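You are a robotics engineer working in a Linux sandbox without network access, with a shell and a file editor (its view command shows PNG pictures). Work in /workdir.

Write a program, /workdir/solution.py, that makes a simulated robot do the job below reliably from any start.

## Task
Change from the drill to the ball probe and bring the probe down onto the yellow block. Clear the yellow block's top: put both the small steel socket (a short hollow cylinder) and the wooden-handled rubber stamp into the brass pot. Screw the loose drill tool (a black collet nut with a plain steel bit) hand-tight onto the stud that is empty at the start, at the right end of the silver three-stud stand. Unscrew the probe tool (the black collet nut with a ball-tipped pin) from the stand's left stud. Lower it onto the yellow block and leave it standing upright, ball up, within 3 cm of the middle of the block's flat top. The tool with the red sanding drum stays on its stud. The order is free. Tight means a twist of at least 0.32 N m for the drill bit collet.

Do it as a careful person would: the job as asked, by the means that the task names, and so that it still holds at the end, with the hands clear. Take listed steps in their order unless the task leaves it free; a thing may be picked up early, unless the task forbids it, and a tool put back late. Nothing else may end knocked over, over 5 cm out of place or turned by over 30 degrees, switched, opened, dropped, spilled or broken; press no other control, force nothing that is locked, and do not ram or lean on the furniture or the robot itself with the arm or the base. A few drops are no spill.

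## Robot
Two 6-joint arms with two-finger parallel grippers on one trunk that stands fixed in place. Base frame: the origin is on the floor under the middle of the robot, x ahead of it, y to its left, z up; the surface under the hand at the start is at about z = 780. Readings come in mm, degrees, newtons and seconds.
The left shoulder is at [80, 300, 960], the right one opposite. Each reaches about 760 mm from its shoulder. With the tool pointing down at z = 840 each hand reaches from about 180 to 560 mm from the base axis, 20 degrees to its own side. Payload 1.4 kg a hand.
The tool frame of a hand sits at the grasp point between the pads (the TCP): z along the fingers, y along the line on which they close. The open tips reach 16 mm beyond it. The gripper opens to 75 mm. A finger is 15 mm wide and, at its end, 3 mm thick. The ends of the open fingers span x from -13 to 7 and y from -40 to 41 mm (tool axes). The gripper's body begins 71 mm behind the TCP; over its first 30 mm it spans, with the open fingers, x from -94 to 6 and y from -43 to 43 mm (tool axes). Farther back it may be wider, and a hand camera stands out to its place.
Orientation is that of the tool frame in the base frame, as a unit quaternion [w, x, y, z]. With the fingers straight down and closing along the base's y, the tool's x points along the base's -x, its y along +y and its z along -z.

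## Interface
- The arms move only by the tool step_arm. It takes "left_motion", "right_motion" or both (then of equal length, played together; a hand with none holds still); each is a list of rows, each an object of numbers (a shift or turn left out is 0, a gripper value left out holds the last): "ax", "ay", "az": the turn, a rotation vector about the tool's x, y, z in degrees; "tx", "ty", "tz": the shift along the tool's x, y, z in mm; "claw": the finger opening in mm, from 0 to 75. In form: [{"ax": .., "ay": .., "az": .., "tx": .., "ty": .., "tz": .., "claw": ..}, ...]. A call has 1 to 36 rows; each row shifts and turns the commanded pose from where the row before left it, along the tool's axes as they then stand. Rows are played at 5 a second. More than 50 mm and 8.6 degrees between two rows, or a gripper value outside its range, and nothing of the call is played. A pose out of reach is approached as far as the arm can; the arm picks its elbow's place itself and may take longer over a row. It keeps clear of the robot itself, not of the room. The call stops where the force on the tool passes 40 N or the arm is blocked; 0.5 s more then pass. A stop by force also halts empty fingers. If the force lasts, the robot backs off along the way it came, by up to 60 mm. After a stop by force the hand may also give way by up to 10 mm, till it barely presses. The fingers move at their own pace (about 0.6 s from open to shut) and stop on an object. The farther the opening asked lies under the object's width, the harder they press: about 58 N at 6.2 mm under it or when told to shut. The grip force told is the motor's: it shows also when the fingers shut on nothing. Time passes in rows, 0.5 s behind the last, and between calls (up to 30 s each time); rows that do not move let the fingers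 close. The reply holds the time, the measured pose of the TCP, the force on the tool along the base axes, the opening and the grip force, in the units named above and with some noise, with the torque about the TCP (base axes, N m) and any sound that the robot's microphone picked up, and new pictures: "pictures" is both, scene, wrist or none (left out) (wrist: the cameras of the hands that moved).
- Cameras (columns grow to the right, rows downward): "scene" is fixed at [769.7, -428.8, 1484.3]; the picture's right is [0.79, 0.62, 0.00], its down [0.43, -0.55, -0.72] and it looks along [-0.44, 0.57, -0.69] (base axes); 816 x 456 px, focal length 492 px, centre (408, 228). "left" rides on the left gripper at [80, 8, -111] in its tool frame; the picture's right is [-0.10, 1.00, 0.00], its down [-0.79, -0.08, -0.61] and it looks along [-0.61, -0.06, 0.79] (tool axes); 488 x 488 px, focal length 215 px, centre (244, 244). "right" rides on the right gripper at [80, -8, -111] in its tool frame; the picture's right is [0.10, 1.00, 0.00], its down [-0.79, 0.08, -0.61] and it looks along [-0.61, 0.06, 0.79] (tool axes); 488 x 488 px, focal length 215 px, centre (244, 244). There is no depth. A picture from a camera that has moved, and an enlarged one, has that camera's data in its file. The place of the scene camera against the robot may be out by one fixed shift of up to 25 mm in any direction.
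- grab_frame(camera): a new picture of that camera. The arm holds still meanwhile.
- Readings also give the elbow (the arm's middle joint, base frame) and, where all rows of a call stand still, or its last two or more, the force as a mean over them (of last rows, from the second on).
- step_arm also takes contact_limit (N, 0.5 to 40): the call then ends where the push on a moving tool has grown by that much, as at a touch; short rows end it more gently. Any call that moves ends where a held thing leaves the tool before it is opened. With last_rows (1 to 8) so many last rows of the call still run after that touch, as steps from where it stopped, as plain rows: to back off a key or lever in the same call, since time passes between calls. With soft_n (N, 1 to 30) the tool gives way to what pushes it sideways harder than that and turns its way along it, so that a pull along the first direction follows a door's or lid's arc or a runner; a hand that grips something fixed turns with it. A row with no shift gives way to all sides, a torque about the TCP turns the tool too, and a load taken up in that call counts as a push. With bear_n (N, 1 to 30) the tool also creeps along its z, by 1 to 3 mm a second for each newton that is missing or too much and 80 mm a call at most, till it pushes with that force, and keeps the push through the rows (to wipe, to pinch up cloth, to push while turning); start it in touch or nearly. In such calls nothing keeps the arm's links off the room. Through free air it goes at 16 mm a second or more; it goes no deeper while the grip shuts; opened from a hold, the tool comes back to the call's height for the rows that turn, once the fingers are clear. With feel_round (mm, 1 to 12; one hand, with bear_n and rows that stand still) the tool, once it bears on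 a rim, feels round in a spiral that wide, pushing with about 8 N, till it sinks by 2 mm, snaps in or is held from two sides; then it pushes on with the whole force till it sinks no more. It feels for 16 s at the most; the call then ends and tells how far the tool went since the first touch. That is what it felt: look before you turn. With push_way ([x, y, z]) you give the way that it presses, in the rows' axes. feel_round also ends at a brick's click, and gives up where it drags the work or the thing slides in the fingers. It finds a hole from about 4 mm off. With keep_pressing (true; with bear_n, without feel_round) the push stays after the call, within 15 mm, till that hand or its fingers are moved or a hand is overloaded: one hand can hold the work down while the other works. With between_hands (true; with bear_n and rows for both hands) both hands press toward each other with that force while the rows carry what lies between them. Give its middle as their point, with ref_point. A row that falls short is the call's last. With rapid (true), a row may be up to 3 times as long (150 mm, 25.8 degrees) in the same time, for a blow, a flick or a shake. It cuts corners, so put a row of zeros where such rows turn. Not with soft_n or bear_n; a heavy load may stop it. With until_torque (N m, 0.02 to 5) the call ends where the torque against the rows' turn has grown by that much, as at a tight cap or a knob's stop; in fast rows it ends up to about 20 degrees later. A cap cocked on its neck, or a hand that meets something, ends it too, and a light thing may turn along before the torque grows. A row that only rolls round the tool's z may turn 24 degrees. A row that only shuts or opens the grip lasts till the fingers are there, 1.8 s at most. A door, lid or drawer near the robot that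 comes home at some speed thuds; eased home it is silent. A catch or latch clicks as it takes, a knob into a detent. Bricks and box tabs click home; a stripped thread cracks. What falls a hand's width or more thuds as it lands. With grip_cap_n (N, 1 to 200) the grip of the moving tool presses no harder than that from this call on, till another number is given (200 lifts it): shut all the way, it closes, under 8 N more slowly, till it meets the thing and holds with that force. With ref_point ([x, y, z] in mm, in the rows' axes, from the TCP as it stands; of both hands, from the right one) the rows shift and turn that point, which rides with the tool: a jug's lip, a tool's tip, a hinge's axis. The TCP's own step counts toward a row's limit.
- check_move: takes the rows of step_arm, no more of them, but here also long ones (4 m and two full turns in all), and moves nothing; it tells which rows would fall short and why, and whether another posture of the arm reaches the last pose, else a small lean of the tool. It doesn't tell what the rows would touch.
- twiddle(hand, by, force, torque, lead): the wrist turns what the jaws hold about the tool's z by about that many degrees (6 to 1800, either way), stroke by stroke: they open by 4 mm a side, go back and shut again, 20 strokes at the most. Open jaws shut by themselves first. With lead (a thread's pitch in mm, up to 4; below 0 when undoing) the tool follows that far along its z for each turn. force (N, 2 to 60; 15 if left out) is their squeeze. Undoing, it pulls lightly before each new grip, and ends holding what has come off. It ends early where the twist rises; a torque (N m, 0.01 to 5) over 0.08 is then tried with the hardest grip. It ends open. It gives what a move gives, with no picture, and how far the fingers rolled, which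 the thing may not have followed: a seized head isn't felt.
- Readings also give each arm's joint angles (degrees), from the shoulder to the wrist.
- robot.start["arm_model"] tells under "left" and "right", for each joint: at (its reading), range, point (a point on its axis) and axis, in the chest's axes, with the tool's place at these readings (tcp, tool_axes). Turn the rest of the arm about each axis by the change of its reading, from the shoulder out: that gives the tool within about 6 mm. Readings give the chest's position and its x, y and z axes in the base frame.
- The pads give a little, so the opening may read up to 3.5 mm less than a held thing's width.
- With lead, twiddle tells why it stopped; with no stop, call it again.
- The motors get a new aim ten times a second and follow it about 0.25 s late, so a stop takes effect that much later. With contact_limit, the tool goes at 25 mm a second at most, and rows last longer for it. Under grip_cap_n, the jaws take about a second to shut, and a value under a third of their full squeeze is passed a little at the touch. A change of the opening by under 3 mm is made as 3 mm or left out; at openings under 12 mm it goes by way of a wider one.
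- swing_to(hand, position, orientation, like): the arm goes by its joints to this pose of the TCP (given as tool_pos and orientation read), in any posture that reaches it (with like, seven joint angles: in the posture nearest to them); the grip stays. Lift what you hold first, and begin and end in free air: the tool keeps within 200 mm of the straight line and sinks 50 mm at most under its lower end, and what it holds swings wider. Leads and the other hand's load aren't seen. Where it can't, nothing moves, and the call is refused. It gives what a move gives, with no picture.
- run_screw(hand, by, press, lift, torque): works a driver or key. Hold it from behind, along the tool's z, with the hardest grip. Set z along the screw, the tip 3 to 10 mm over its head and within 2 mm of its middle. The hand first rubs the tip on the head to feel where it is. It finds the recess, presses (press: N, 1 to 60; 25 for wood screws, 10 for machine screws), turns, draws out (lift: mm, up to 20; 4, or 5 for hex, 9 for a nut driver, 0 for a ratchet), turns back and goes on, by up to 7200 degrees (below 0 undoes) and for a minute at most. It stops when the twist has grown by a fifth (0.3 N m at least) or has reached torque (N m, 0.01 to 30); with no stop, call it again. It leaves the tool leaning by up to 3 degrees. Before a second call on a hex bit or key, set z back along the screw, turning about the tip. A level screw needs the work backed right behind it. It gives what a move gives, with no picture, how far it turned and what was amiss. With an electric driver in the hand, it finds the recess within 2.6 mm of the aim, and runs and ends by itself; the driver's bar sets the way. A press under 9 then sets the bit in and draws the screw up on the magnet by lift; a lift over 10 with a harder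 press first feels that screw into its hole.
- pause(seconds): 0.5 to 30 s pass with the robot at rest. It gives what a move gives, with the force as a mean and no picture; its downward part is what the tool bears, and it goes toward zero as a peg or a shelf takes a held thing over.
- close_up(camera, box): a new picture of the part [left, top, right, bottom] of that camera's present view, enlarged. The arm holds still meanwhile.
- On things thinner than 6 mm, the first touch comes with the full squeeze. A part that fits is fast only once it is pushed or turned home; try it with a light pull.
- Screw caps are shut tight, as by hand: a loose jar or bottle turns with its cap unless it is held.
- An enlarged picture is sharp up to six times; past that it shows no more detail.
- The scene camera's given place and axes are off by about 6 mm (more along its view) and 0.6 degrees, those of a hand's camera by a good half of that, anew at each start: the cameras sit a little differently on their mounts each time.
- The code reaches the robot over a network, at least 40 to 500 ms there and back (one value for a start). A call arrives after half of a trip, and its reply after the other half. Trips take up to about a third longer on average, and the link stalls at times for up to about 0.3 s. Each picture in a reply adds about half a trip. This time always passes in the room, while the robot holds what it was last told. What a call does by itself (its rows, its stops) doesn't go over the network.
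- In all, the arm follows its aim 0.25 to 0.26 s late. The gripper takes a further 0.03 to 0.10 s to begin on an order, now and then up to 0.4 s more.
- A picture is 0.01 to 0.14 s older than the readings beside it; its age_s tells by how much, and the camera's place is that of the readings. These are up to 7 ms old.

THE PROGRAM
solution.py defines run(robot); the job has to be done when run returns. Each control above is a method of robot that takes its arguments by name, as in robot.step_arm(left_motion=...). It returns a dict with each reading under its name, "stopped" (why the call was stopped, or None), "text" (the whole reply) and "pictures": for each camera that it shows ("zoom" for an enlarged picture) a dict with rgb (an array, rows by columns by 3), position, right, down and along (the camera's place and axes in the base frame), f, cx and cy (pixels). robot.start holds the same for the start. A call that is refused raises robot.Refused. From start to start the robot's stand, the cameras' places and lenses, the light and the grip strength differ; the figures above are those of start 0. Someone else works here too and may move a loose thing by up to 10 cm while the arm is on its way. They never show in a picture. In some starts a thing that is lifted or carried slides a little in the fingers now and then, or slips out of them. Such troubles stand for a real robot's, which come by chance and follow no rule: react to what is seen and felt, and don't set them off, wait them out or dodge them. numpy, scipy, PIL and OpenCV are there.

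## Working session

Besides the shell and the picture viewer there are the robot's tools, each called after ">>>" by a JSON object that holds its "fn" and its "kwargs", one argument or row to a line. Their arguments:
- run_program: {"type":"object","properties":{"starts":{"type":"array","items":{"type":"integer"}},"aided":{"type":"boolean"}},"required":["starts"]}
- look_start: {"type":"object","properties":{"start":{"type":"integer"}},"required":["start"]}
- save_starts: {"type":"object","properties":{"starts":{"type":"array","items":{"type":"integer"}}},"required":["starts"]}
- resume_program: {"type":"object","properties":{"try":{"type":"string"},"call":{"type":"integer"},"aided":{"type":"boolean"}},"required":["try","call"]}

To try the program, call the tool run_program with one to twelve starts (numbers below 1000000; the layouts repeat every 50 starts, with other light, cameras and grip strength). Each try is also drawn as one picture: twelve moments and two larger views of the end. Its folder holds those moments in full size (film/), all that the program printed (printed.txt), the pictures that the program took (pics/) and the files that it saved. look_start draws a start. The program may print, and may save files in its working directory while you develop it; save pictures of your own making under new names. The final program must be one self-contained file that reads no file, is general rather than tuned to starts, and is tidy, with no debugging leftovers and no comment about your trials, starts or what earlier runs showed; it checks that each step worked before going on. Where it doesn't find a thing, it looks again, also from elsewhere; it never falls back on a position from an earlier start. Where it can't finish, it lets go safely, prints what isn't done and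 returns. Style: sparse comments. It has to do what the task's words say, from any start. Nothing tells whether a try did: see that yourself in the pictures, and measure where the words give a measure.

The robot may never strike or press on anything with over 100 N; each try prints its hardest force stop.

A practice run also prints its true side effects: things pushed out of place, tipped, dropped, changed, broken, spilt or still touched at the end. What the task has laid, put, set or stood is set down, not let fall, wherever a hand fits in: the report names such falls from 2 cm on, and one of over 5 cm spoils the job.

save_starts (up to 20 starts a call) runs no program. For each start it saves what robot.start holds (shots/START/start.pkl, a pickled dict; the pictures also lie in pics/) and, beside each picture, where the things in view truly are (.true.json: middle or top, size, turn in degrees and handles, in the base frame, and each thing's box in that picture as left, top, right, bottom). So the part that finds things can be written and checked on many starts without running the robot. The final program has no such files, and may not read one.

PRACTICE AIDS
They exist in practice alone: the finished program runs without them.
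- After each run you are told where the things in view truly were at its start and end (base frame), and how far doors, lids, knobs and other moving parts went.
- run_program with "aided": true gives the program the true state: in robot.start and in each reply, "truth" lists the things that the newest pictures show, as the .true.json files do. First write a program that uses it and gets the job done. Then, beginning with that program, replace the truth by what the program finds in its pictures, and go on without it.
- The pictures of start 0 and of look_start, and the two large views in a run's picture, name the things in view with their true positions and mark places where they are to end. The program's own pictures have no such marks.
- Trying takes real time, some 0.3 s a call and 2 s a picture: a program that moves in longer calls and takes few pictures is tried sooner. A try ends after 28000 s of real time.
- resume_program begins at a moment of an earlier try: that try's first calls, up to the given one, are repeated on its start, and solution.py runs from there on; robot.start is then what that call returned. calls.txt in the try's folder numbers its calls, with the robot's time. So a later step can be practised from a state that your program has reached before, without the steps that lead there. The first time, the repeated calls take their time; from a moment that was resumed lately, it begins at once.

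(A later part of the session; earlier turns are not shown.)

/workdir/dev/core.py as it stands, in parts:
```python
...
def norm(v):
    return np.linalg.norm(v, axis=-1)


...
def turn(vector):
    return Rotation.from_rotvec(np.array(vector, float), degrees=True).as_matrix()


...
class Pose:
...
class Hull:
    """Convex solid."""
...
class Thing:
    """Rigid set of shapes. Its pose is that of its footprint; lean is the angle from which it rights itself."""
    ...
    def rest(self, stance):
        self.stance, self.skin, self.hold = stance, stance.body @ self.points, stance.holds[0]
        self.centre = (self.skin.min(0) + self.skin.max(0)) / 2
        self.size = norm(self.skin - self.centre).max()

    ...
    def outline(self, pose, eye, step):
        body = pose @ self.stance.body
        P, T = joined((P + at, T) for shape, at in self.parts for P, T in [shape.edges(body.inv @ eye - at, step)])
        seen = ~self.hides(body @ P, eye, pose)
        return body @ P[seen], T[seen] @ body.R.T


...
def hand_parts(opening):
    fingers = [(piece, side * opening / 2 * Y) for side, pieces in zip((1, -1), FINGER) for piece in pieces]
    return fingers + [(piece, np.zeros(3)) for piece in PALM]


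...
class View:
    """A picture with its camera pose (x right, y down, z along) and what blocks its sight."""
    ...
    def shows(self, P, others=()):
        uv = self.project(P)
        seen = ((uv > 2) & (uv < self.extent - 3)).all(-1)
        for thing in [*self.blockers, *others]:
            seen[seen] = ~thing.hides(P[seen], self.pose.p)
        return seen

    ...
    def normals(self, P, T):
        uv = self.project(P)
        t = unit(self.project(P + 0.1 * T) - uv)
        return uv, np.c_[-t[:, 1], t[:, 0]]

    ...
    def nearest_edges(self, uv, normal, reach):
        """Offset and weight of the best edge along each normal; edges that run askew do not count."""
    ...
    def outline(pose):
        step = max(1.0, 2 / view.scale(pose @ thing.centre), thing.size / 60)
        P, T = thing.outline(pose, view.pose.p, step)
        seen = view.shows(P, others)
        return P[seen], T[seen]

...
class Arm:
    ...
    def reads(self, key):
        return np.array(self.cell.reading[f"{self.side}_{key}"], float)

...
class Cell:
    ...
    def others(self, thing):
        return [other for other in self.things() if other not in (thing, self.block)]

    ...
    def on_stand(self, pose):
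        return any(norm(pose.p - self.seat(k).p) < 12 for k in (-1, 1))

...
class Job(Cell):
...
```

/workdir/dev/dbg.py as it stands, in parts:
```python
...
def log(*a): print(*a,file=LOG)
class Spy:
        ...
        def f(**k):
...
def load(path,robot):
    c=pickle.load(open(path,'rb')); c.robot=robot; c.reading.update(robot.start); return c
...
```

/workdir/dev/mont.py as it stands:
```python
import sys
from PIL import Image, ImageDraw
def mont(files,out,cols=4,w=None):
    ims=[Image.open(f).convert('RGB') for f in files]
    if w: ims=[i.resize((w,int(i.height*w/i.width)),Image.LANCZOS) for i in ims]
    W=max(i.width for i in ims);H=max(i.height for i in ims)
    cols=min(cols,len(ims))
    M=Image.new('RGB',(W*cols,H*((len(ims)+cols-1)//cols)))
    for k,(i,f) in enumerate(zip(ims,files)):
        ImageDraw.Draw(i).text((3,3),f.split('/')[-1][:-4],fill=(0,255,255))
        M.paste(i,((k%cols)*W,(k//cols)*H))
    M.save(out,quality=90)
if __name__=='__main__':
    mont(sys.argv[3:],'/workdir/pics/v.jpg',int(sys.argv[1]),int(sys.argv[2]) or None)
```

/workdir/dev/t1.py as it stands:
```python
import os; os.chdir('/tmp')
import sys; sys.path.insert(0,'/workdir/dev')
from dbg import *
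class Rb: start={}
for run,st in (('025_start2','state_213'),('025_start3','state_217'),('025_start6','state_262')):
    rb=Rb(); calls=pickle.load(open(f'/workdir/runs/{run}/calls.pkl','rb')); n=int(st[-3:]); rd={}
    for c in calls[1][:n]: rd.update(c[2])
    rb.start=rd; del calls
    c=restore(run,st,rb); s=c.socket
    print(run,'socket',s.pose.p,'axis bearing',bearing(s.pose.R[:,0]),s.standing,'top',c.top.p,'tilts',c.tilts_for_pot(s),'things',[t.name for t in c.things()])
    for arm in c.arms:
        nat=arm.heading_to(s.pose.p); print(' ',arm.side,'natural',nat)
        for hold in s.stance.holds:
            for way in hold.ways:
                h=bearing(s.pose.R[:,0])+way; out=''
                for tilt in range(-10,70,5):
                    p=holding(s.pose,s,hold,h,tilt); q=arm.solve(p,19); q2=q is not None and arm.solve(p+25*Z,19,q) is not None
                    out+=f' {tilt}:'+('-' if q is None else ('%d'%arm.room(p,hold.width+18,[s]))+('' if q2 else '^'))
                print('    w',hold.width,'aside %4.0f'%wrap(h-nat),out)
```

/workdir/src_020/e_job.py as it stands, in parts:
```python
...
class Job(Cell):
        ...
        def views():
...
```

```bash
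cd /workdir; awk '/^#220 /{f=1} f{print} /X> move_probe/{exit}' runs/026_start28/log.txt | grep -v pause | cut -c1-210 | head -120
```

```text
#220 t=380.7 step_arm l n=1   p=[566.9, 90.9, 852.6] F=[-0.6, 0.8, 1.9] M=[0.09, 0.07, 0.06] w=16.0 g=58.0
#221 t=381.5 step_arm l n=1   p=[568.0, 90.9, 849.4] F=[4.8, -0.7, 1.6] M=[0.08, 0.1, 0.04] w=16.0 g=58.0
#222 t=382.2 step_arm l n=1   p=[569.1, 90.2, 848.8] F=[1.4, 0.3, 2.5] M=[0.09, 0.07, 0.08] w=16.0 g=58.3
#223 t=383.0 step_arm l n=1   p=[570.5, 89.2, 848.6] F=[-0.3, 1.0, 3.6] M=[0.06, 0.05, 0.04] w=16.0 g=57.6
#224 t=383.8 step_arm l n=1   p=[571.7, 87.6, 848.2] F=[1.7, -1.1, 3.2] M=[0.11, 0.1, 0.01] w=16.0 g=58.0
#225 t=384.6 step_arm l n=1   p=[573.0, 86.8, 848.0] F=[1.3, -0.3, 4.4] M=[0.07, 0.13, 0.02] w=16.0 g=57.9
X< feel [16.9 15.1]
#226 t=385.4 step_arm l n=1   p=[572.9, 86.4, 848.5] F=[-1.5, -0.2, 0.8] M=[0.02, 0.0, 0.01] w=16.0 g=57.9
X> release 16 41.0
#227 t=386.5 step_arm l n=2 [32.0]  p=[569.8, 87.6, 844.8] F=[-5.4, 1.1, 1.7] M=[0.03, -0.05, -0.01] w=32.0 g=0.0
#228 t=387.9 step_arm l n=4   p=[564.9, 88.6, 872.1] F=[-2.5, 0.1, -3.1] M=[-0.07, -0.02, 0.0] w=32.0 g=0.0
#229 close_up {'camera': 'left', 'box': [205, 152, 293, 240]}
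#231 close_up {'camera': 'left', 'box': [205, 152, 292, 240]}
#233 close_up {'camera': 'left', 'box': [204, 152, 292, 239]}
   detect[70] socket [574.6  72.2 832.4] [  4.1   3.  -59.2] share 0.89 0.5s
X> pick socket
#235 t=396.4 step_arm l n=17   p=[291.0, 361.3, 980.4] F=[1.8, 1.8, -0.4] M=[-0.03, -0.08, -0.06] w=32.0 g=0.0
#236 t=401.0 step_arm r n=19 [39.8]  p=[572.4, 76.7, 905.1] F=[-9.0, -4.8, -0.1] M=[0.04, -0.05, -0.07] w=39.7 g=0.0
#237 close_up {'camera': 'right', 'box': [171, 102, 306, 237]}
#239 close_up {'camera': 'right', 'box': [170, 102, 305, 237]}
   detect[71] socket [575.6  76.2 831.6] [  4.    2.3 -59.2] share 0.84 0.7s
#240 t=404.3 step_arm r n=3   p=[570.0, 78.6, 876.1] F=[1.2, 0.4, 0.6] M=[-0.01, 0.08, 0.01] w=39.7 g=0.0
#241 close_up {'camera': 'right', 'box': [198, 170, 280, 251]}
   detect[72] socket [575.   77.2 831.5] [  3.8   2.2 -59.2] share 0.81 0.5s
#242 t=406.2 step_arm r n=3   p=[568.5, 77.8, 857.2] F=[-6.7, -5.5, 0.2] M=[0.03, 0.04, -0.01] w=39.7 g=0.0
#243 t=407.0 step_arm r n=1   p=[572.3, 80.6, 860.1] F=[-6.9, -6.5, -2.0] M=[0.12, -0.06, 0.06] w=39.7 g=0.1
#244 t=408.2 step_arm r n=2 [0.0]  p=[572.8, 80.7, 860.9] F=[2.6, 2.4, 0.2] M=[-0.01, -0.03, 0.0] w=17.3 g=58.1
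#245 t=409.6 step_arm r n=4   p=[570.8, 80.2, 876.9] F=[0.7, 0.1, -2.6] M=[0.05, -0.05, 0.04] w=17.3 g=58.0
#246 close_up {'camera': 'right', 'box': [195, 185, 287, 277]}
   fit[73] socket [10.1  0.2 22.3] [108.4 -99.2 -40.5] moved [-1.4 -0.2  0.2  0.   0.8 -0. ] share 0.84
X> socket_release
X< socket_release [15.2  2.2 76.4] tilt 50 low 51 17.7s
#247 t=430.6 step_arm r n=11   p=[671.7, -65.0, 920.7] F=[-3.1, -1.2, -3.8] M=[0.04, -0.1, 0.05] w=17.3 g=58.0
#248 close_up {'camera': 'right', 'box': [195, 187, 287, 278]}
   fit[74] socket [10.1  0.1 22.3] [108.3 -99.2 -40.9] moved [-0.  -0.1 -0.   0.2  0.2 -0.2] share 0.81
#249 close_up {'camera': 'right', 'box': [111, 0, 394, 282]}
   detect[75] brass pot [655.  -77.8 782.8] [-0.4  0.3  0. ] share 0.80 0.8s
X> socket_release
X< socket_release [15.2  2.2 76.4] tilt 50 low 52 16.8s
#250 t=449.8 step_arm r n=3   p=[675.5, -66.7, 909.4] F=[1.6, 0.5, 1.6] M=[-0.04, 0.09, 0.08] w=17.3 g=58.0
#251 t=450.6 step_arm r n=1   p=[675.4, -67.0, 903.7] F=[-2.8, -0.7, 1.0] M=[0.05, 0.02, 0.06] w=17.3 g=57.7
#252 t=451.4 step_arm r n=1   p=[675.0, -69.3, 897.6] F=[-7.8, -3.0, -0.3] M=[0.0, -0.08, -0.01] w=17.3 g=58.0
#253 close_up {'camera': 'right', 'box': [138, 7, 369, 238]}
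   detect[76] brass pot [655.6 -77.9 782.2] [-0.4 -0.8  0. ] share 0.88 0.5s
X> socket_release
X< socket_release [11.2  1.6 79.4] tilt 50 low 54 16.9s
#254 t=469.8 step_arm r n=1   p=[671.3, -69.1, 890.0] F=[7.0, 2.9, -0.3] M=[0.03, 0.01, 0.04] w=17.3 g=58.0
#255 t=470.6 step_arm r n=1   p=[671.8, -68.9, 896.4] F=[9.1, 3.9, 0.0] M=[-0.04, 0.04, 0.06] w=17.3 g=58.0
#256 t=472.0 step_arm r n=4   p=[673.6, -67.9, 880.9] F=[2.0, 1.3, 2.3] M=[-0.08, 0.1, 0.02] w=17.3 g=58.1
#257 t=472.7 step_arm r n=1   p=[674.9, -66.6, 877.7] F=[0.6, 0.2, 3.6] M=[-0.02, 0.07, 0.02] w=17.3 g=57.8
#258 t=473.7 step_arm r n=1   p=[676.5, -66.8, 876.3] F=[1.2, 0.6, 2.1] M=[0.03, 0.01, -0.01] w=17.3 g=58.3
#259 t=474.5 step_arm r n=1   p=[675.9, -66.0, 875.0] F=[-2.5, -0.2, 4.4] M=[0.03, 0.03, 0.05] w=17.3 g=58.2
X> release 5 110
#260 t=475.9 step_arm r n=2 [22.3]  p=[672.7, -67.7, 867.1] F=[1.4, 0.0, 3.6] M=[-0.03, 0.13, -0.01] w=25.3 g=39.0
#261 t=478.3 step_arm r n=9   p=[664.2, -72.2, 933.3] F=[-12.7, -5.3, -3.7] M=[0.04, -0.08, -0.02] w=25.3 g=39.1
#262 close_up {'camera': 'right', 'box': [151, 0, 368, 217]}
#264 close_up {'camera': 'right', 'box': [151, 0, 368, 217]}
#266 close_up {'camera': 'right', 'box': [151, 0, 368, 217]}
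   detect[77] brass pot [653.1 -83.6 781.2] [-0.8 -0.4  0. ] share 0.21 0.7s
X> search brass pot
#268 grab_frame {'camera': 'right'}
   detect[78] brass pot [625.2 -83.3 781.4] [-0.4 -0.1 -0. ] share 0.63 0.8s
#269 close_up {'camera': 'right', 'box': [129, 0, 403, 274]}
   detect[79] brass pot [624.1 -83.4 782.3] [-0.5  0.1  0. ] share 0.81 0.5s
X> search socket
#270 close_up {'camera': 'right', 'box': [89, 0, 427, 337]}
   detect[80] socket [654.  -83.6 781. ] [ 0.4 -0.7  0. ] share 0.72 0.6s
   detect[81] socket share 0.00 0.0s
   detect[82] socket lying share 0.00 1.7s
   detect[83] socket lying share 0.00 0.0s
#271 close_up {'camera': 'right', 'box': [208, 1, 301, 94]}
#273 close_up {'camera': 'right', 'box': [207, 0, 301, 94]}
   detect[84] socket [650.2 -84.3 786.7] [-0.2 -0.8  0. ] share 0.89 0.3s
X> let_go
X> move_probe
```

View /workdir/runs/026_start28/film.png

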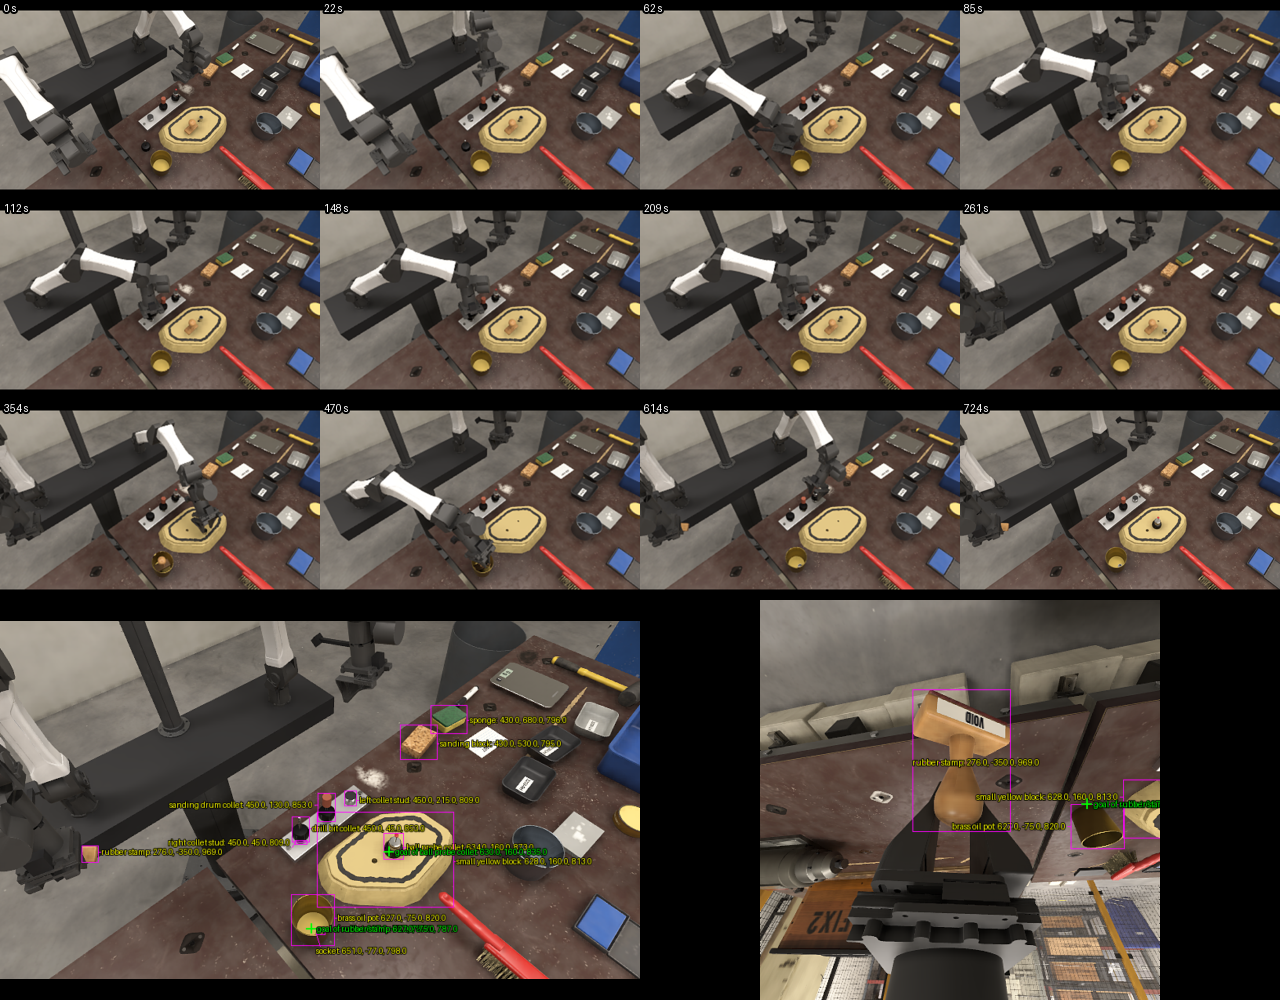

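```bash
cd /workdir; n=$(grep -n "X> release 5" runs/026_start34/log.txt | head -1 | cut -d: -f1); sed -n "$((n-8)),$((n+135))p" runs/026_start34/log.txt | grep -v pause | cut -c1-230
```

```text
X< socket_release [ 7.   1.8 61.7] tilt 41 low 42 3.5s
#168 t=327.4 step_arm r n=1   p=[659.2, -119.7, 883.2] F=[2.1, 0.6, 1.5] M=[-0.05, 0.07, -0.01] w=18.3 g=56.1
#169 t=328.3 step_arm r n=1   p=[658.2, -120.0, 876.8] F=[0.6, -0.3, 0.8] M=[0.0, 0.02, 0.04] w=18.3 g=55.9
#170 t=329.1 step_arm r n=1   p=[657.8, -119.8, 877.6] F=[-8.9, -2.2, -1.6] M=[0.04, -0.05, 0.03] w=18.3 g=55.8
#171 t=330.1 step_arm r n=1   p=[661.2, -118.8, 885.5] F=[12.9, 4.2, 0.5] M=[0.0, 0.1, 0.05] w=18.3 g=56.5
#172 t=331.0 step_arm r n=1   p=[658.0, -119.3, 879.4] F=[7.1, 2.0, 0.4] M=[0.01, 0.05, 0.0] w=18.3 g=56.8
#173 t=332.9 step_arm r n=6   p=[656.9, -119.5, 842.2] F=[-4.8, -1.1, 0.8] M=[-0.03, 0.03, 0.01] w=18.3 g=56.0
#174 t=333.8 step_arm r n=1   p=[659.3, -118.8, 841.7] F=[4.9, 1.7, -0.2] M=[-0.01, 0.03, 0.0] w=18.3 g=55.9
X> release 5 110
#175 t=335.0 step_arm r n=2 [23.3]  p=[659.4, -119.0, 841.5] F=[2.9, 1.0, -1.1] M=[-0.04, 0.06, -0.01] w=23.0 g=0.2
#176 t=337.5 step_arm r n=9   p=[642.8, -123.2, 938.2] F=[13.4, 3.9, 2.2] M=[-0.02, 0.07, -0.04] w=23.0 g=0.0
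#177 close_up {'camera': 'right', 'box': [163, 0, 343, 181]}
#179 close_up {'camera': 'right', 'box': [164, 3, 344, 183]}
   detect[43] brass pot [ 657.4 -123.7  781.6] [-0.1 -0.1  0. ] share 0.99 0.4s
X> search brass pot
X> search socket
#180 t=343.3 step_arm r n=15   p=[286.8, -353.4, 983.8] F=[2.8, 0.4, 2.6] M=[-0.04, 0.0, -0.07] w=23.0 g=0.0
#181 close_up {'camera': 'scene', 'box': [123, 196, 318, 305]}
   detect[44] brass pot [ 660.9 -120.6  783. ] [ 0.3 -0.1 -0. ] share 0.99 0.6s
#182 t=348.1 step_arm r n=15   p=[620.4, -121.6, 971.4] F=[-9.1, -2.6, -2.6] M=[0.05, 0.01, 0.07] w=23.0 g=0.0
#183 close_up {'camera': 'right', 'box': [161, 0, 328, 166]}
#185 close_up {'camera': 'right', 'box': [161, 0, 328, 167]}
   detect[45] brass pot [ 656.8 -123.1  780.4] [-0.1 -0.   0. ] share 0.99 0.5s
#186 t=352.6 step_arm r n=6   p=[580.3, -83.6, 991.0] F=[-1.9, -2.3, -2.2] M=[0.03, -0.02, 0.12] w=23.0 g=0.1
#187 close_up {'camera': 'right', 'box': [164, 26, 301, 163]}
   detect[46] brass pot [ 656.8 -123.6  782.2] [-0.2 -0.4  0. ] share 1.00 0.7s
#188 t=357.6 step_arm r n=15   p=[284.0, -355.2, 982.9] F=[3.0, -0.7, 2.6] M=[-0.01, -0.02, -0.02] w=23.0 g=0.0
#189 t=362.0 step_arm l n=18   p=[567.7, -43.8, 977.9] F=[-11.5, 8.0, -3.5] M=[-0.01, 0.03, -0.01] w=32.0 g=0.0
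#190 close_up {'camera': 'left', 'box': [165, 38, 296, 169]}
#192 close_up {'camera': 'left', 'box': [165, 38, 296, 169]}
#194 close_up {'camera': 'left', 'box': [165, 37, 296, 168]}
   detect[47] brass pot [ 658.  -128.4  782.3] [-0.2 -0.2  0. ] share 0.94 0.6s
#196 t=371.3 step_arm l n=18   p=[286.5, 359.3, 973.6] F=[4.7, -0.8, 2.5] M=[0.06, -0.01, 0.01] w=32.0 g=0.1
#197 close_up {'camera': 'scene', 'box': [0, 141, 440, 387]}
   detect[48] socket [ 610.6 -182.   780. ] [ 0.1  0.1 -0. ] share 0.43 0.7s
   detect[49] socket [646.3  29.9 825.2] [4.8 0.6 0. ] share 0.35 0.4s
   detect[50] socket lying [ 721.1 -195.3  780. ] [  2.1   0.1 175.8] share 0.61 3.8s
   detect[51] socket lying [667.3  -1.1 822.7] [   0.6    5.5 -136.1] share 0.46 1.0s
#198 close_up {'camera': 'scene', 'box': [101, 205, 237, 281]}
   detect[52] socket lying [ 719.  -191.9  784.1] [   2.5    0.4 -178.7] share 0.67 0.5s
#199 close_up {'camera': 'scene', 'box': [176, 281, 312, 357]}
   detect[53] socket lying [662.5  -9.1 816. ] [  -0.     5.3 -136.4] share 0.47 0.5s
#200 close_up {'camera': 'scene', 'box': [182, 271, 318, 347]}
   detect[54] socket lying [653.2 -17.  821.8] [  -1.4    5.8 -143.8] share 0.44 0.5s
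#201 close_up {'camera': 'scene', 'box': [172, 180, 308, 256]}
   detect[55] socket [ 608.8 -189.5  773.8] [ 0.1 -0.   0. ] share 0.45 0.5s
#202 close_up {'camera': 'scene', 'box': [198, 163, 334, 239]}
   detect[56] socket lying [ 572.3 -200.5  773.6] [ 0.1  4.4 -6. ] share 0.64 0.5s
#203 t=385.1 step_arm r n=13   p=[554.2, -139.6, 986.7] F=[-7.9, -1.9, -4.0] M=[-0.01, 0.0, 0.04] w=23.0 g=0.0
#204 close_up {'camera': 'right', 'box': [119, 40, 356, 276]}
   detect[57] socket [636.5 -54.9 780. ] [ 0.2  0.1 -0. ] share 0.33 0.8s
   detect[58] socket [623.5 -12.  822.7] [4.3 0.2 0. ] share 0.22 0.6s
   detect[59] socket lying [ 719.1 -166.5  780.1] [-0.  -1.8 -7.9] share 0.37 3.6s
   detect[60] socket lying [643.4   6.9 823.6] [ 4.6 -0.9 49.7] share 0.40 0.8s
#205 close_up {'camera': 'right', 'box': [282, 139, 363, 220]}
   detect[61] socket lying [636.7  -1.1 834.6] [ 5.  -2.7 43.9] share 0.45 0.4s
#206 close_up {'camera': 'right', 'box': [161, 116, 242, 197]}
   detect[62] socket lying [ 712.7 -169.4  785.7] [-0.3 -0.9  1.8] share 0.39 0.4s
#207 close_up {'camera': 'right', 'box': [280, 134, 362, 215]}
   detect[63] socket lying [631.7  -5.9 831.8] [ 5.7 -3.8 44. ] share 0.49 0.4s
#208 close_up {'camera': 'right', 'box': [248, 102, 329, 184]}
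   detect[64] socket [635.7 -55.7 780.9] [ 0.4  0.3 -0. ] share 0.31 0.5s
#209 close_up {'camera': 'right', 'box': [235, 113, 316, 195]}
   detect[65] socket lying [665.6 -60.5 779.9] [ -0.6  -1.5 -51.2] share 0.25 0.4s
#210 t=397.7 step_arm r n=6   p=[513.6, -65.6, 1003.0] F=[6.3, 2.6, 4.8] M=[0.0, 0.11, 0.07] w=23.0 g=0.0
#211 close_up {'camera': 'right', 'box': [96, 22, 375, 301]}
   detect[66] socket [864.8 -92.5 780. ] [-0.1  0.  -0. ] share 0.41 0.9s
   detect[67] socket [713.1  77.7 828.7] [4.7 0.6 0. ] share 0.31 0.5s
   detect[68] socket lying [ 823.5 -201.3  780. ] [-0.1  0.1  0.4] share 0.62 6.8s
   detect[69] socket lying [724.7  58.2 826.9] [ 5.5 -4.  56.8] share 0.48 1.2s
#212 close_up {'camera': 'right', 'box': [173, 158, 254, 239]}
   detect[70] socket lying [ 823.9 -201.7  780.7] [-0.1 -1.9  0. ] share 0.62 0.4s
#213 close_up {'camera': 'right', 'box': [226, 170, 308, 251]}
#215 close_up {'camera': 'right', 'box': [226, 171, 308, 252]}
   detect[71] socket lying [905.3 -77.8 780.1] [  1.    2.  -45.8] share 0.38 0.3s
#216 close_up {'camera': 'right', 'box': [299, 146, 380, 227]}
   detect[72] socket lying [718.5  52.6 827.9] [ 6.  -5.5 52.4] share 0.33 0.3s
#217 close_up {'camera': 'right', 'box': [96, 10, 177, 91]}
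   detect[73] socket lying [ 526.7 -197.   781.3] [ 0.1 -0.5 -0.4] share 0.75 0.4s
#218 close_up {'camera': 'right', 'box': [311, 145, 392, 226]}
   detect[74] socket lying [719.   74.2 828.5] [  4.4   3.2 -37.3] share 0.37 0.4s
X! put_in_pot: the socket is not in the pot
X> back_off
#219 t=414.0 step_arm r n=1   p=[513.0, -65.6, 1001.9] F=[0.7, 0.1, 0.9] M=[-0.01, 0.04, 0.04] w=23.0 g=0.1
X> put_in_pot socket
X> search brass pot
X> search socket
X> pick socket
#220 t=416.6 step_arm r n=8 [39.8]  p=[517.8, -195.0, 835.4] F=[-11.5, -2.2, -0.4] M=[-0.01, -0.04, -0.08] w=40.2 g=0.0
#221 close_up {'camera': 'right', 'box': [191, 144, 302, 255]}
   detect[75] socket lying [ 534.7 -204.6  786.8] [ 0.2 -2.6 -0.5] share 0.65 0.5s
#222 t=418.4 step_arm r n=2   p=[524.5, -201.9, 820.6] F=[6.4, 2.0, 0.6] M=[-0.02, 0.04, -0.06] w=40.2 g=0.0
#223 t=419.3 step_arm r n=1   p=[526.6, -200.8, 821.5] F=[2.1, -0.2, -0.8] M=[-0.05, 0.04, 0.09] w=40.2 g=0.0
#224 close_up {'camera': 'right', 'box': [204, 169, 286, 251]}
   detect[76] socket lying [ 538.5 -203.5  782.4] [-0.1 -3.3 -0.9] share 0.69 0.3s
#225 t=421.4 step_arm r n=4   p=[528.8, -200.9, 805.9] F=[-6.6, -0.9, 1.8] M=[0.05, 0.02, -0.02] w=40.2 g=0.0
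#226 t=422.3 step_arm r n=1   p=[526.6, -200.0, 798.4] F=[2.9, 0.8, 0.0] M=[0.06, 0.07, 0.06] w=40.2 g=0.2
#227 t=423.6 step_arm r n=2 [0.0]  p=[526.5, -200.0, 798.0] F=[-1.7, -0.8, 2.4] M=[0.0, 0.0, 0.02] w=0.0 g=40.5
#228 t=424.8 step_arm r n=2 [35.8]  p=[526.5, -199.8, 798.0] F=[-2.5, -1.2, 0.6] M=[0.02, -0.04, 0.02] w=35.9 g=0.1
X! pick: the fingers missed the socket
X! put_in_pot: the fingers missed the socket
X> back_off
#229 t=426.9 step_arm r n=7   p=[524.5, -200.3, 853.7] F=[3.9, 0.6, -2.9] M=[0.02, -0.01, -0.03] w=35.9 g=0.1
X> let_go
X> put_in_pot socket
X> search brass pot
X> search socket
X> pick socket
#230 t=428.0 step_arm r n=2 [39.8]  p=[530.5, -199.4, 842.9] F=[-1.9, -1.7, 1.0] M=[0.05, -0.03, 0.04] w=40.2 g=0.1
#231 close_up {'camera': 'right', 'box': [190, 135, 301, 246]}
   detect[77] socket lying [ 544.8 -200.8  772.7] [ 0.1 -2.5 -0.8] share 0.65 0.4s
#232 t=430.2 step_arm r n=4   p=[537.9, -197.9, 809.2] F=[-5.2, -1.0, 0.2] M=[0.0, 0.07, 0.06] w=40.2 g=0.1
#233 close_up {'camera': 'right', 'box': [206, 167, 287, 248]}
   detect[78] socket lying [ 545.9 -204.5  778.5] [ 0.2 -2.8 -0.6] share 0.66 0.3s
#234 t=431.8 step_arm r n=2   p=[539.3, -199.3, 801.9] F=[0.0, 0.5, 2.0] M=[-0.01, 0.0, -0.02] w=40.2 g=0.0
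#235 t=432.7 step_arm r n=1   p=[538.0, -199.7, 796.4] F=[6.5, 1.1, 4.6] M=[-0.12, 0.01, 0.01] w=40.2 g=0.1
#236 t=434.4 step_arm r n=2 [0.0]  p=[538.9, -202.9, 795.7] F=[2.1, 0.2, 1.9] M=[-0.07, 0.09, 0.02] w=0.0 g=43.3
#237 t=440.3 step_arm r n=2 [35.8]  p=[538.4, -199.8, 794.2] F=[-4.0, -0.2, 2.2] M=[0.07, -0.07, 0.0] w=17.6 g=0.1
X! pick: the fingers missed the socket
X! put_in_pot: the fingers missed the socket
X> back_off
#238 t=442.4 step_arm r n=7   p=[537.3, -199.4, 797.8] F=[-8.8, -1.8, -19.3] M=[0.32, -0.13, 0.0] w=17.6 g=0.0
X> let_go
X> put_in_pot socket
X> search brass pot
X> search socket
X> pick socket
#239 t=444.1 step_arm r n=4 [39.8]  p=[538.8, -200.3, 795.0] F=[1.5, -0.8, -1.0] M=[0.17, -0.52, -0.03] w=17.6 g=0.0 STOP stopped in row 4 (right hand): the force on the tool passed its limit at 40 N (the readings are from after t
#240 t=445.6 step_arm r n=4 [39.8]  p=[537.3, -201.0, 796.8] F=[12.2, 2.6, -12.3] M=[0.08, 0.06, -0.02] w=17.6 g=0.0 stops so far: 1, the hardest at 40 N
#241 t=447.1 step_arm r n=4 [39.8]  p=[537.3, -199.6, 799.2] F=[10.9, 2.0, -24.8] M=[0.35, 0.06, 0.14] w=17.6 g=0.2 stops so far: 1, the hardest at 40 N
#242 t=448.5 step_arm r n=3 [39.8]  p=[538.9, -200.2, 795.1] F=[3.5, 0.2, 0.3] M=[0.21, -0.41, 0.0] w=17.6 g=0.1 STOP stopped in row 3 (right hand): the force on the tool passed its limit at 40 N (the readings are from after the s
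X! pick: the right arm has no free way to [ 543. -205.  837.]
X! put_in_pot: the right arm has no free way to [ 543. -205.  837.]
X> back_off
#243 t=450.6 step_arm r n=7   p=[537.4, -200.4, 798.3] F=[4.1, 1.2, -20.2] M=[0.22, -0.05, 0.08] w=17.6 g=0.1 stops so far: 2, the hardest at 40 N
X> let_go
X> put_in_pot socket
X> search brass pot
```

View /workdir/runs/026_start34/film.png

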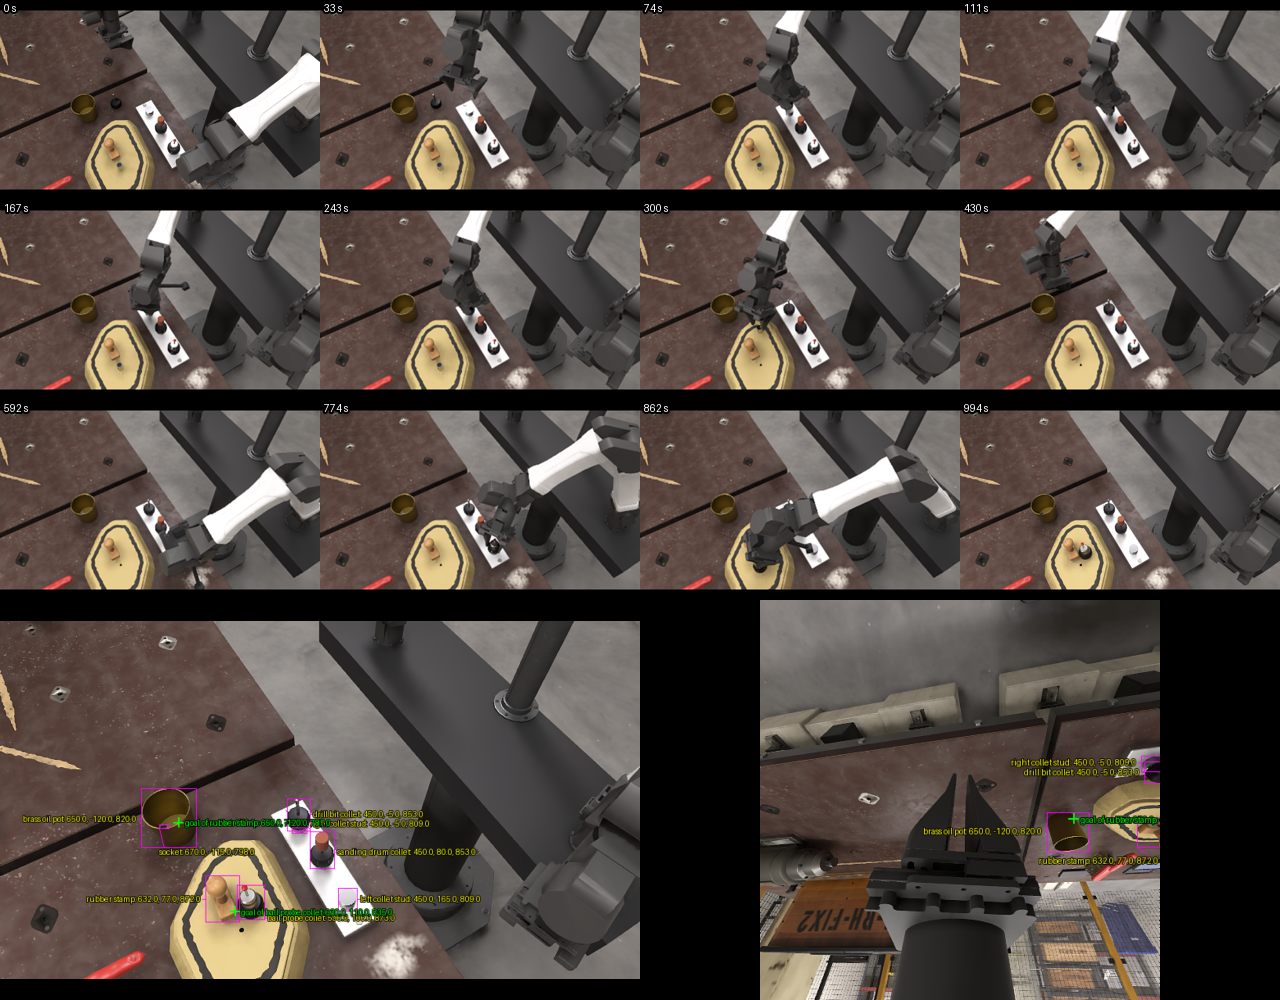

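```bash
cd /workdir; R=runs/026_start34; python3 dev/mont.py 3 1300 $R/fit043* $R/fit044* $R/fit045* $R/fit046* $R/fit047* $R/fit073*; for s in 29 30 31 32 33 35 36 37 38; do echo -n "$s: "; awk '/X> release 5/{f=1} f&&/detect/{printf "%s|", $2 $3} f&&/X> let_go/{exit}' runs/026_start$s/log.txt | cut -c1-200; echo; done;  for s in 3 11 12 15 20 21 22 23 24 25 26 27; do echo -n "$s: "; awk '/X> release 5/{f=1} f&&/detect/{printf "%s|", $2 $3} f&&/X> let_go/{exit}' runs/024_start$s/log.txt | cut -c1-200; echo; done
```

```text
29: brasspot|brasspot|brasspot|

30: brasspot|brasspot|

31: brasspot|brasspot|

32: brasspot|brasspot|

33: brasspot|brasspot|

35: brasspot|brasspot|brasspot|

36: brasspot|brasspot|brasspot|

37: brasspot|brasspot|

38: brasspot|brasspot|

3: brasspot|brasspot|brasspot|

11: brasspot|brasspot|brasspot|

12: brasspot|brasspot|brasspot|brasspot|brasspot|socket[|socket[671.2|socketlying|socketlying|socketlying|socket[|socketlying|socket[|socket[675.4|socketlying|socketlying|socketlying|socketlying|socketlyi

15: brasspot|brasspot|brasspot|

20: brasspot|brasspot|

21: brasspot|brasspot|brasspot|

22: brasspot|brasspot|brasspot|

23: brasspot|brasspot|

24: brasspot|brasspot|brasspot|brasspot|brasspot|socket[650.9|socket[605.8|socketlying|socketlying|socketlying|socketlying|socketlying|socketlying|socketlying|socket[616.1|socket[606.3|socketlying|socketl

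25: brasspot|brasspot|

26: brasspot|brasspot|

27: brasspot|brasspot|brasspot|
```

View /workdir/pics/v.jpg

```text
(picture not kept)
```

```bash
cd /workdir/dev; ls -t | head -50 | tr '\n' ' '; echo; cat replay.py; ls ../runs | tr '\n' ' '; grep -l steel *.py
```

```text
__pycache__ core_026.py core.py t1.py core_025.py faults.py sol_fault.py dbg.py cover3.py plan.py ed.py t5.py t4.py slips.py core_024.py cover2.py t3.py t2.py cap2.py cap.py scen.py sol_res.py state.py cover.py core_020.py ring2.py svload.py ringdbg.py band.py shp.py ev.py grab.py cmdtrack.py p.py sol_dev.py st48.pkl exp_screw.py replay.py fake.py fr.py col.py build.sh err2.py line.npy fing2.py fing.py err.py geo.py vis0.py lib0.py 
import sys,os; sys.path.insert(0,'/workdir/dev')
import pickle,numpy as np,cv2,time
class End(Exception): pass
class Replay:
    class Refused(Exception): pass
    def __init__(s,run):
        s.start,s.calls=pickle.load(open(f'/workdir/runs/{run}/calls.pkl','rb')); s.i=0
    def __getattr__(s,name):
        def f(**k):
            if s.i>=len(s.calls): raise End()
            n,kk,r=s.calls[s.i]; s.i+=1
            if n!=name: raise End(f'call {s.i}: {n} vs {name}')
            r.setdefault('text',''); return r
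        return f
002_start1 004_start0 005_start4 005_start9 006_start1 007_start0 007_start1 008_start1 009_start0 010_start1 011_start1 012_start1 013_start1 014_start1 015_start0 016_start0 017_start0 017_start7 018_start0 018_start7 019_start0 019_start1 019_start2 019_start3 019_start4 019_start5 020_start10 020_start11 020_start12 020_start13 020_start14 020_start15 020_start16 020_start17 020_start18 020_start19 020_start6 020_start8 021_start15 022_start12 023_start16 024_start11 024_start12 024_start15 024_start20 024_start21 024_start22 024_start23 024_start24 024_start25 024_start26 024_start27 024_start3 025_start0 025_start2 025_start3 025_start4 025_start5 025_start6 026_start26 026_start28 026_start29 026_start30 026_start31 026_start32 026_start33 026_start34 026_start35 026_start36 026_start37 026_start38 core.py
core_024.py
core_025.py
core_026.py
t3.py
```

```bash
cd /workdir/dev; cat cap.py; echo ------; cat cap2.py; echo -----; cat t3.py; ls -la /tmp/*.pkl /workdir/dev/*.pkl 2>/dev/null | head
```

```text
"Replays a resume run and pickles the arguments of spot/refind."
import sys,os,pickle
os.makedirs('/tmp/cap',exist_ok=True); os.chdir('/tmp/cap'); sys.path.insert(0,'/workdir/dev')
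from replay import *
from dbg import *
import core,scen
name=sys.argv[1]
r=Replay(name); run,state,code=scen.pick(r.start['time_s'])
s=Spy(r); job=restore(run,state,s); out=[]
class Stop(BaseException): pass
_rf=core.Cell.refind
def refind(self,thing,view,pose,reach,depth=2.5):
    R=_rf(self,thing,view,pose,reach,depth)
    if thing is not self.socket: raise Stop()
    out.append(('refind',view.log,view.pose.p,view.pose.R,view.f,view.c,view.grey,thing.standing,R[0],R[1].p,R[1].R)); return R
core.Cell.refind=refind
_sp=core.Cell.spot
def spot(self,thing,view,near,reach,st):
    out.append(('spot',view.log,view.pose.p,view.pose.R,view.f,view.c,view.grey,near,reach)); return _sp(self,thing,view,near,reach,st)
core.Cell.spot=spot
try: exec(code,dict(globals(),job=job))
except Stop: pass
pickle.dump((run,state,out),open(f'/tmp/cap/{name}.pkl','wb')); print(len(out))
------
"Replays an old run and pickles views in which the socket or the pot was fitted."
import sys,os,pickle,importlib
os.makedirs('/tmp/cap',exist_ok=True); os.chdir('/tmp/cap'); sys.path.insert(0,'/workdir/dev')
from replay import *
core=importlib.import_module(sys.argv[1]); name=sys.argv[2]; out=[]
class Stop(BaseException): pass
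class Rp(Replay):
    def __getattr__(s,n):
        f=Replay.__getattr__(s,n)
        def g(**k):
            try: return f(**k)
            except End: raise Stop()
        return g
_d=core.detect
def detect(thing,views,*a,**k):
    R=_d(thing,views,*a,**k); v=views[0] if isinstance(views,list) else views
    if thing.name in('socket','brass pot'):
        r=R[0] if isinstance(R,list) else R
        pose=next((x for x in r if isinstance(x,core.Pose)),None); share=next(x for x in r if isinstance(x,float))
        if pose is not None and share>.5: out.append((thing.name,v.log.astype(np.float16),v.pose.p,v.pose.R,v.f,v.c,v.grey,share,pose.p,pose.R,[(b.name,b.pose.p,b.pose.R) for b in v.blockers],sys._getframe(1).f_code.co_name))
    return R
core.detect=detect
try: core.run(Rp(name))
except Stop: pass
pickle.dump(out,open(f'/tmp/cap/v_{name}.pkl','wb')); print(name,len(out))
-----
from t1 import *
job,out=case('021_start15')
for o in [o for o in out if o[0]=='spot'][:4]:
    v=mk(o); print('steel',job.steel_in_pot(lambda *a:v))
for name in '021_start15','022_start12':
    job,out=case(name); s=job.socket
    for o in out:
        if o[0]=='refind':
            s.rest(s.stances[0 if o[7] else 1]); r=job.refind(s,mk(o),Pose(o[9],o[10]),10,4); print(name,o[9],'%.2f -> %.2f'%(o[8],r[0]),r[1].p)
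-rw-r--r-- 1 agent agent 138903629 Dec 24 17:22 /tmp/sit_015_start0.pkl
-rw-r--r-- 1 agent agent   2980716 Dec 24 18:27 /tmp/sv_019_start0.pkl
-rw-r--r-- 1 agent agent   2980716 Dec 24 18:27 /tmp/sv_019_start1.pkl
-rw-r--r-- 1 agent agent   2980716 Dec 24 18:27 /tmp/sv_019_start2.pkl
-rw-r--r-- 1 agent agent   2980716 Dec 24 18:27 /tmp/sv_019_start3.pkl
-rw-r--r-- 1 agent agent   2980716 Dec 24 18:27 /tmp/sv_019_start4.pkl
-rw-r--r-- 1 agent agent   2980716 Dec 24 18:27 /tmp/sv_019_start5.pkl
-rw-r--r-- 1 agent agent   2980716 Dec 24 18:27 /tmp/sv_020_start10.pkl
-rw-r--r-- 1 agent agent   2980716 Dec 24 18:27 /tmp/sv_020_start12.pkl
-rw-r--r-- 1 agent agent   2980716 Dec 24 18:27 /tmp/sv_020_start13.pkl
```

```bash
cd /workdir/dev; cat > walk.py <<'E'
"Yields the detect results of a recorded run with their views."
import os,sys,re,glob; os.makedirs('/tmp/w',exist_ok=True); os.chdir('/tmp/w'); sys.path.insert(0,'/workdir/dev')
import dbg; from dbg import *
core.detect=dbg._detect; core.fit=dbg._fit
def walk(run,names=None):
    start,calls=pickle.load(open(f'/workdir/runs/{run}/calls.pkl','rb'))
    states=sorted(int(f[-7:-4]) for f in glob.glob(f'/workdir/runs/{run}/state_*.pkl'))
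    class Rb: pass
    rd=dict(start); job=None; cur=None; pic=None; n=0; ctx=''
    for line in open(f'/workdir/runs/{run}/log.txt'):
        if line[0]=='#':
            n=int(line[1:].split()[0]); name,k,r=calls[n-1]; rd.update(r)
            if name in('close_up','grab_frame'): pic=(k['camera'],list(r['pictures'].values())[0],dict(rd))
        elif line.startswith('X> '): ctx+='|'+line[3:].strip(); ctx=ctx[-90:]
        m=re.match(r'\s+(detect|fit)\[(\d+)\] ([a-z ]+?)( lying)? \[(.*?)\] \[(.*?)\].* share ([\d.]+)',line)
        if m and m[1]=='detect' and n>states[0] and (not names or m[3] in names):
            st=max(s for s in states if s<=n)
            if st!=cur: rb=Rb(); rb.start={}; job=restore_fast(run,start,st); cur=st
            cam,p,job.reading=pic
            thing={t.name:t for t in (job.stand,job.stud,job.probe,job.drill,job.pot,job.socket,job.stamp)}[m[3]]; thing.rest(thing.stances[bool(m[4])])
            pose=Pose(np.array(m[5].split(),float),turn(np.array(m[6].split(),float)))
            if norm(pose.p)<200: continue
            if cam=='scene': v=View(p); v.pose=v.pose+job.scene_shift
            else:
                arm=getattr(job,cam); bl=[Thing('hand',hand_parts(arm.opening),pose=arm.pose)]
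                if arm.held and arm.reads('grasp_force')>20: arm.held.pose=arm.pose@arm.grip; bl.append(arm.held)
                v=View(p,arm.pose@arm.mount,arm.grey,bl)
            yield dict(run=run,N=int(m[2]),n=n,job=job,thing=thing,view=v,pose=pose,share=float(m[7]),cam=cam,ctx=ctx)
def restore_fast(run,start,st):
    class R: pass
    r=R(); r.start=start; c=core.Job(r)
    d=pickle.load(open(f'/workdir/runs/{run}/state_{st:03d}.pkl','rb')); P=lambda p:p and Pose(*p)
    for k,(p,lost,i,w) in d['things'].items(): t=getattr(c,k); t.pose,t.lost=P(p),lost; t.rest(t.stances[i]); t.hold=min(t.stance.holds,key=lambda h:abs(h.width-w))
    c.top,c.rim,(c.threaded,c.unscrewed),c.scene_shift=P(d['top']),d['rim'],d['flags'],d['shift']; c.block=Thing('yellow block',[Hull(d['block'])],pose=Pose())
    for a,(e,l,m,aw,h,g) in zip(c.arms,d['arms']): a.error,a.lead,a.mount,a.away,a.held,a.grip=e,l,P(m),aw,h and getattr(c,h),P(g)
    return c
RUNS=sorted(os.path.basename(f) for p in('024','025','026') for f in glob.glob(f'/workdir/runs/{p}_*'))
E
cat > t2.py <<'E'
from walk import *
def dirshare(thing,pose,view,others):
    step = max(1.0, 2 / view.scale(pose @ thing.centre), thing.size / 60)
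    P,T=thing.outline(pose,view.pose.p,step); seen=view.shows(P,others); P,T=P[seen],T[seen]
    if len(P)<6: return 0,0
    scale=view.scale(P.mean(0)); uv,nrm=view.normals(P,T); off,w=view.nearest_edges(uv,nrm,np.clip(.8*scale,2,30))
    hit=(abs(off)<max(1,max(.35,thing.size/90)*scale))&(w>.2)
    a=np.arange(8)*np.pi/8; W=(nrm@np.array([np.cos(a),np.sin(a)]))**4
    return hit.mean(),((hit@W)/W.sum(0)).min()
out=[]
for run in RUNS[int(sys.argv[1])::2]:
    for d in walk(run):
        if d['share']<.5: continue
        j,t=d['job'],d['thing']; others=[o for o in j.others(t) if o is not j.stand or not j.on_stand(d['pose'])]
        s,ds=dirshare(t,d['pose'],d['view'],others)
        print(run,d['N'],t.name.replace(' ','_'),int(t.standing),d['cam'],'%.2f %.2f %.2f'%(d['share'],s,ds),d['ctx'].split('|')[-1].replace(' ','_'),flush=True)
E
(python3 t2.py 0 > /tmp/ds0.txt 2>&1 &) ; python3 t2.py 1 > /tmp/ds1.txt 2>&1; sleep 15; cat /tmp/ds0.txt /tmp/ds1.txt > /tmp/ds.txt; wc -l /tmp/ds.txt; tail -3 /tmp/ds0.txt /tmp/ds1.txt
```

```text
853 /tmp/ds.txttail: option used in invalid context -- 3
```

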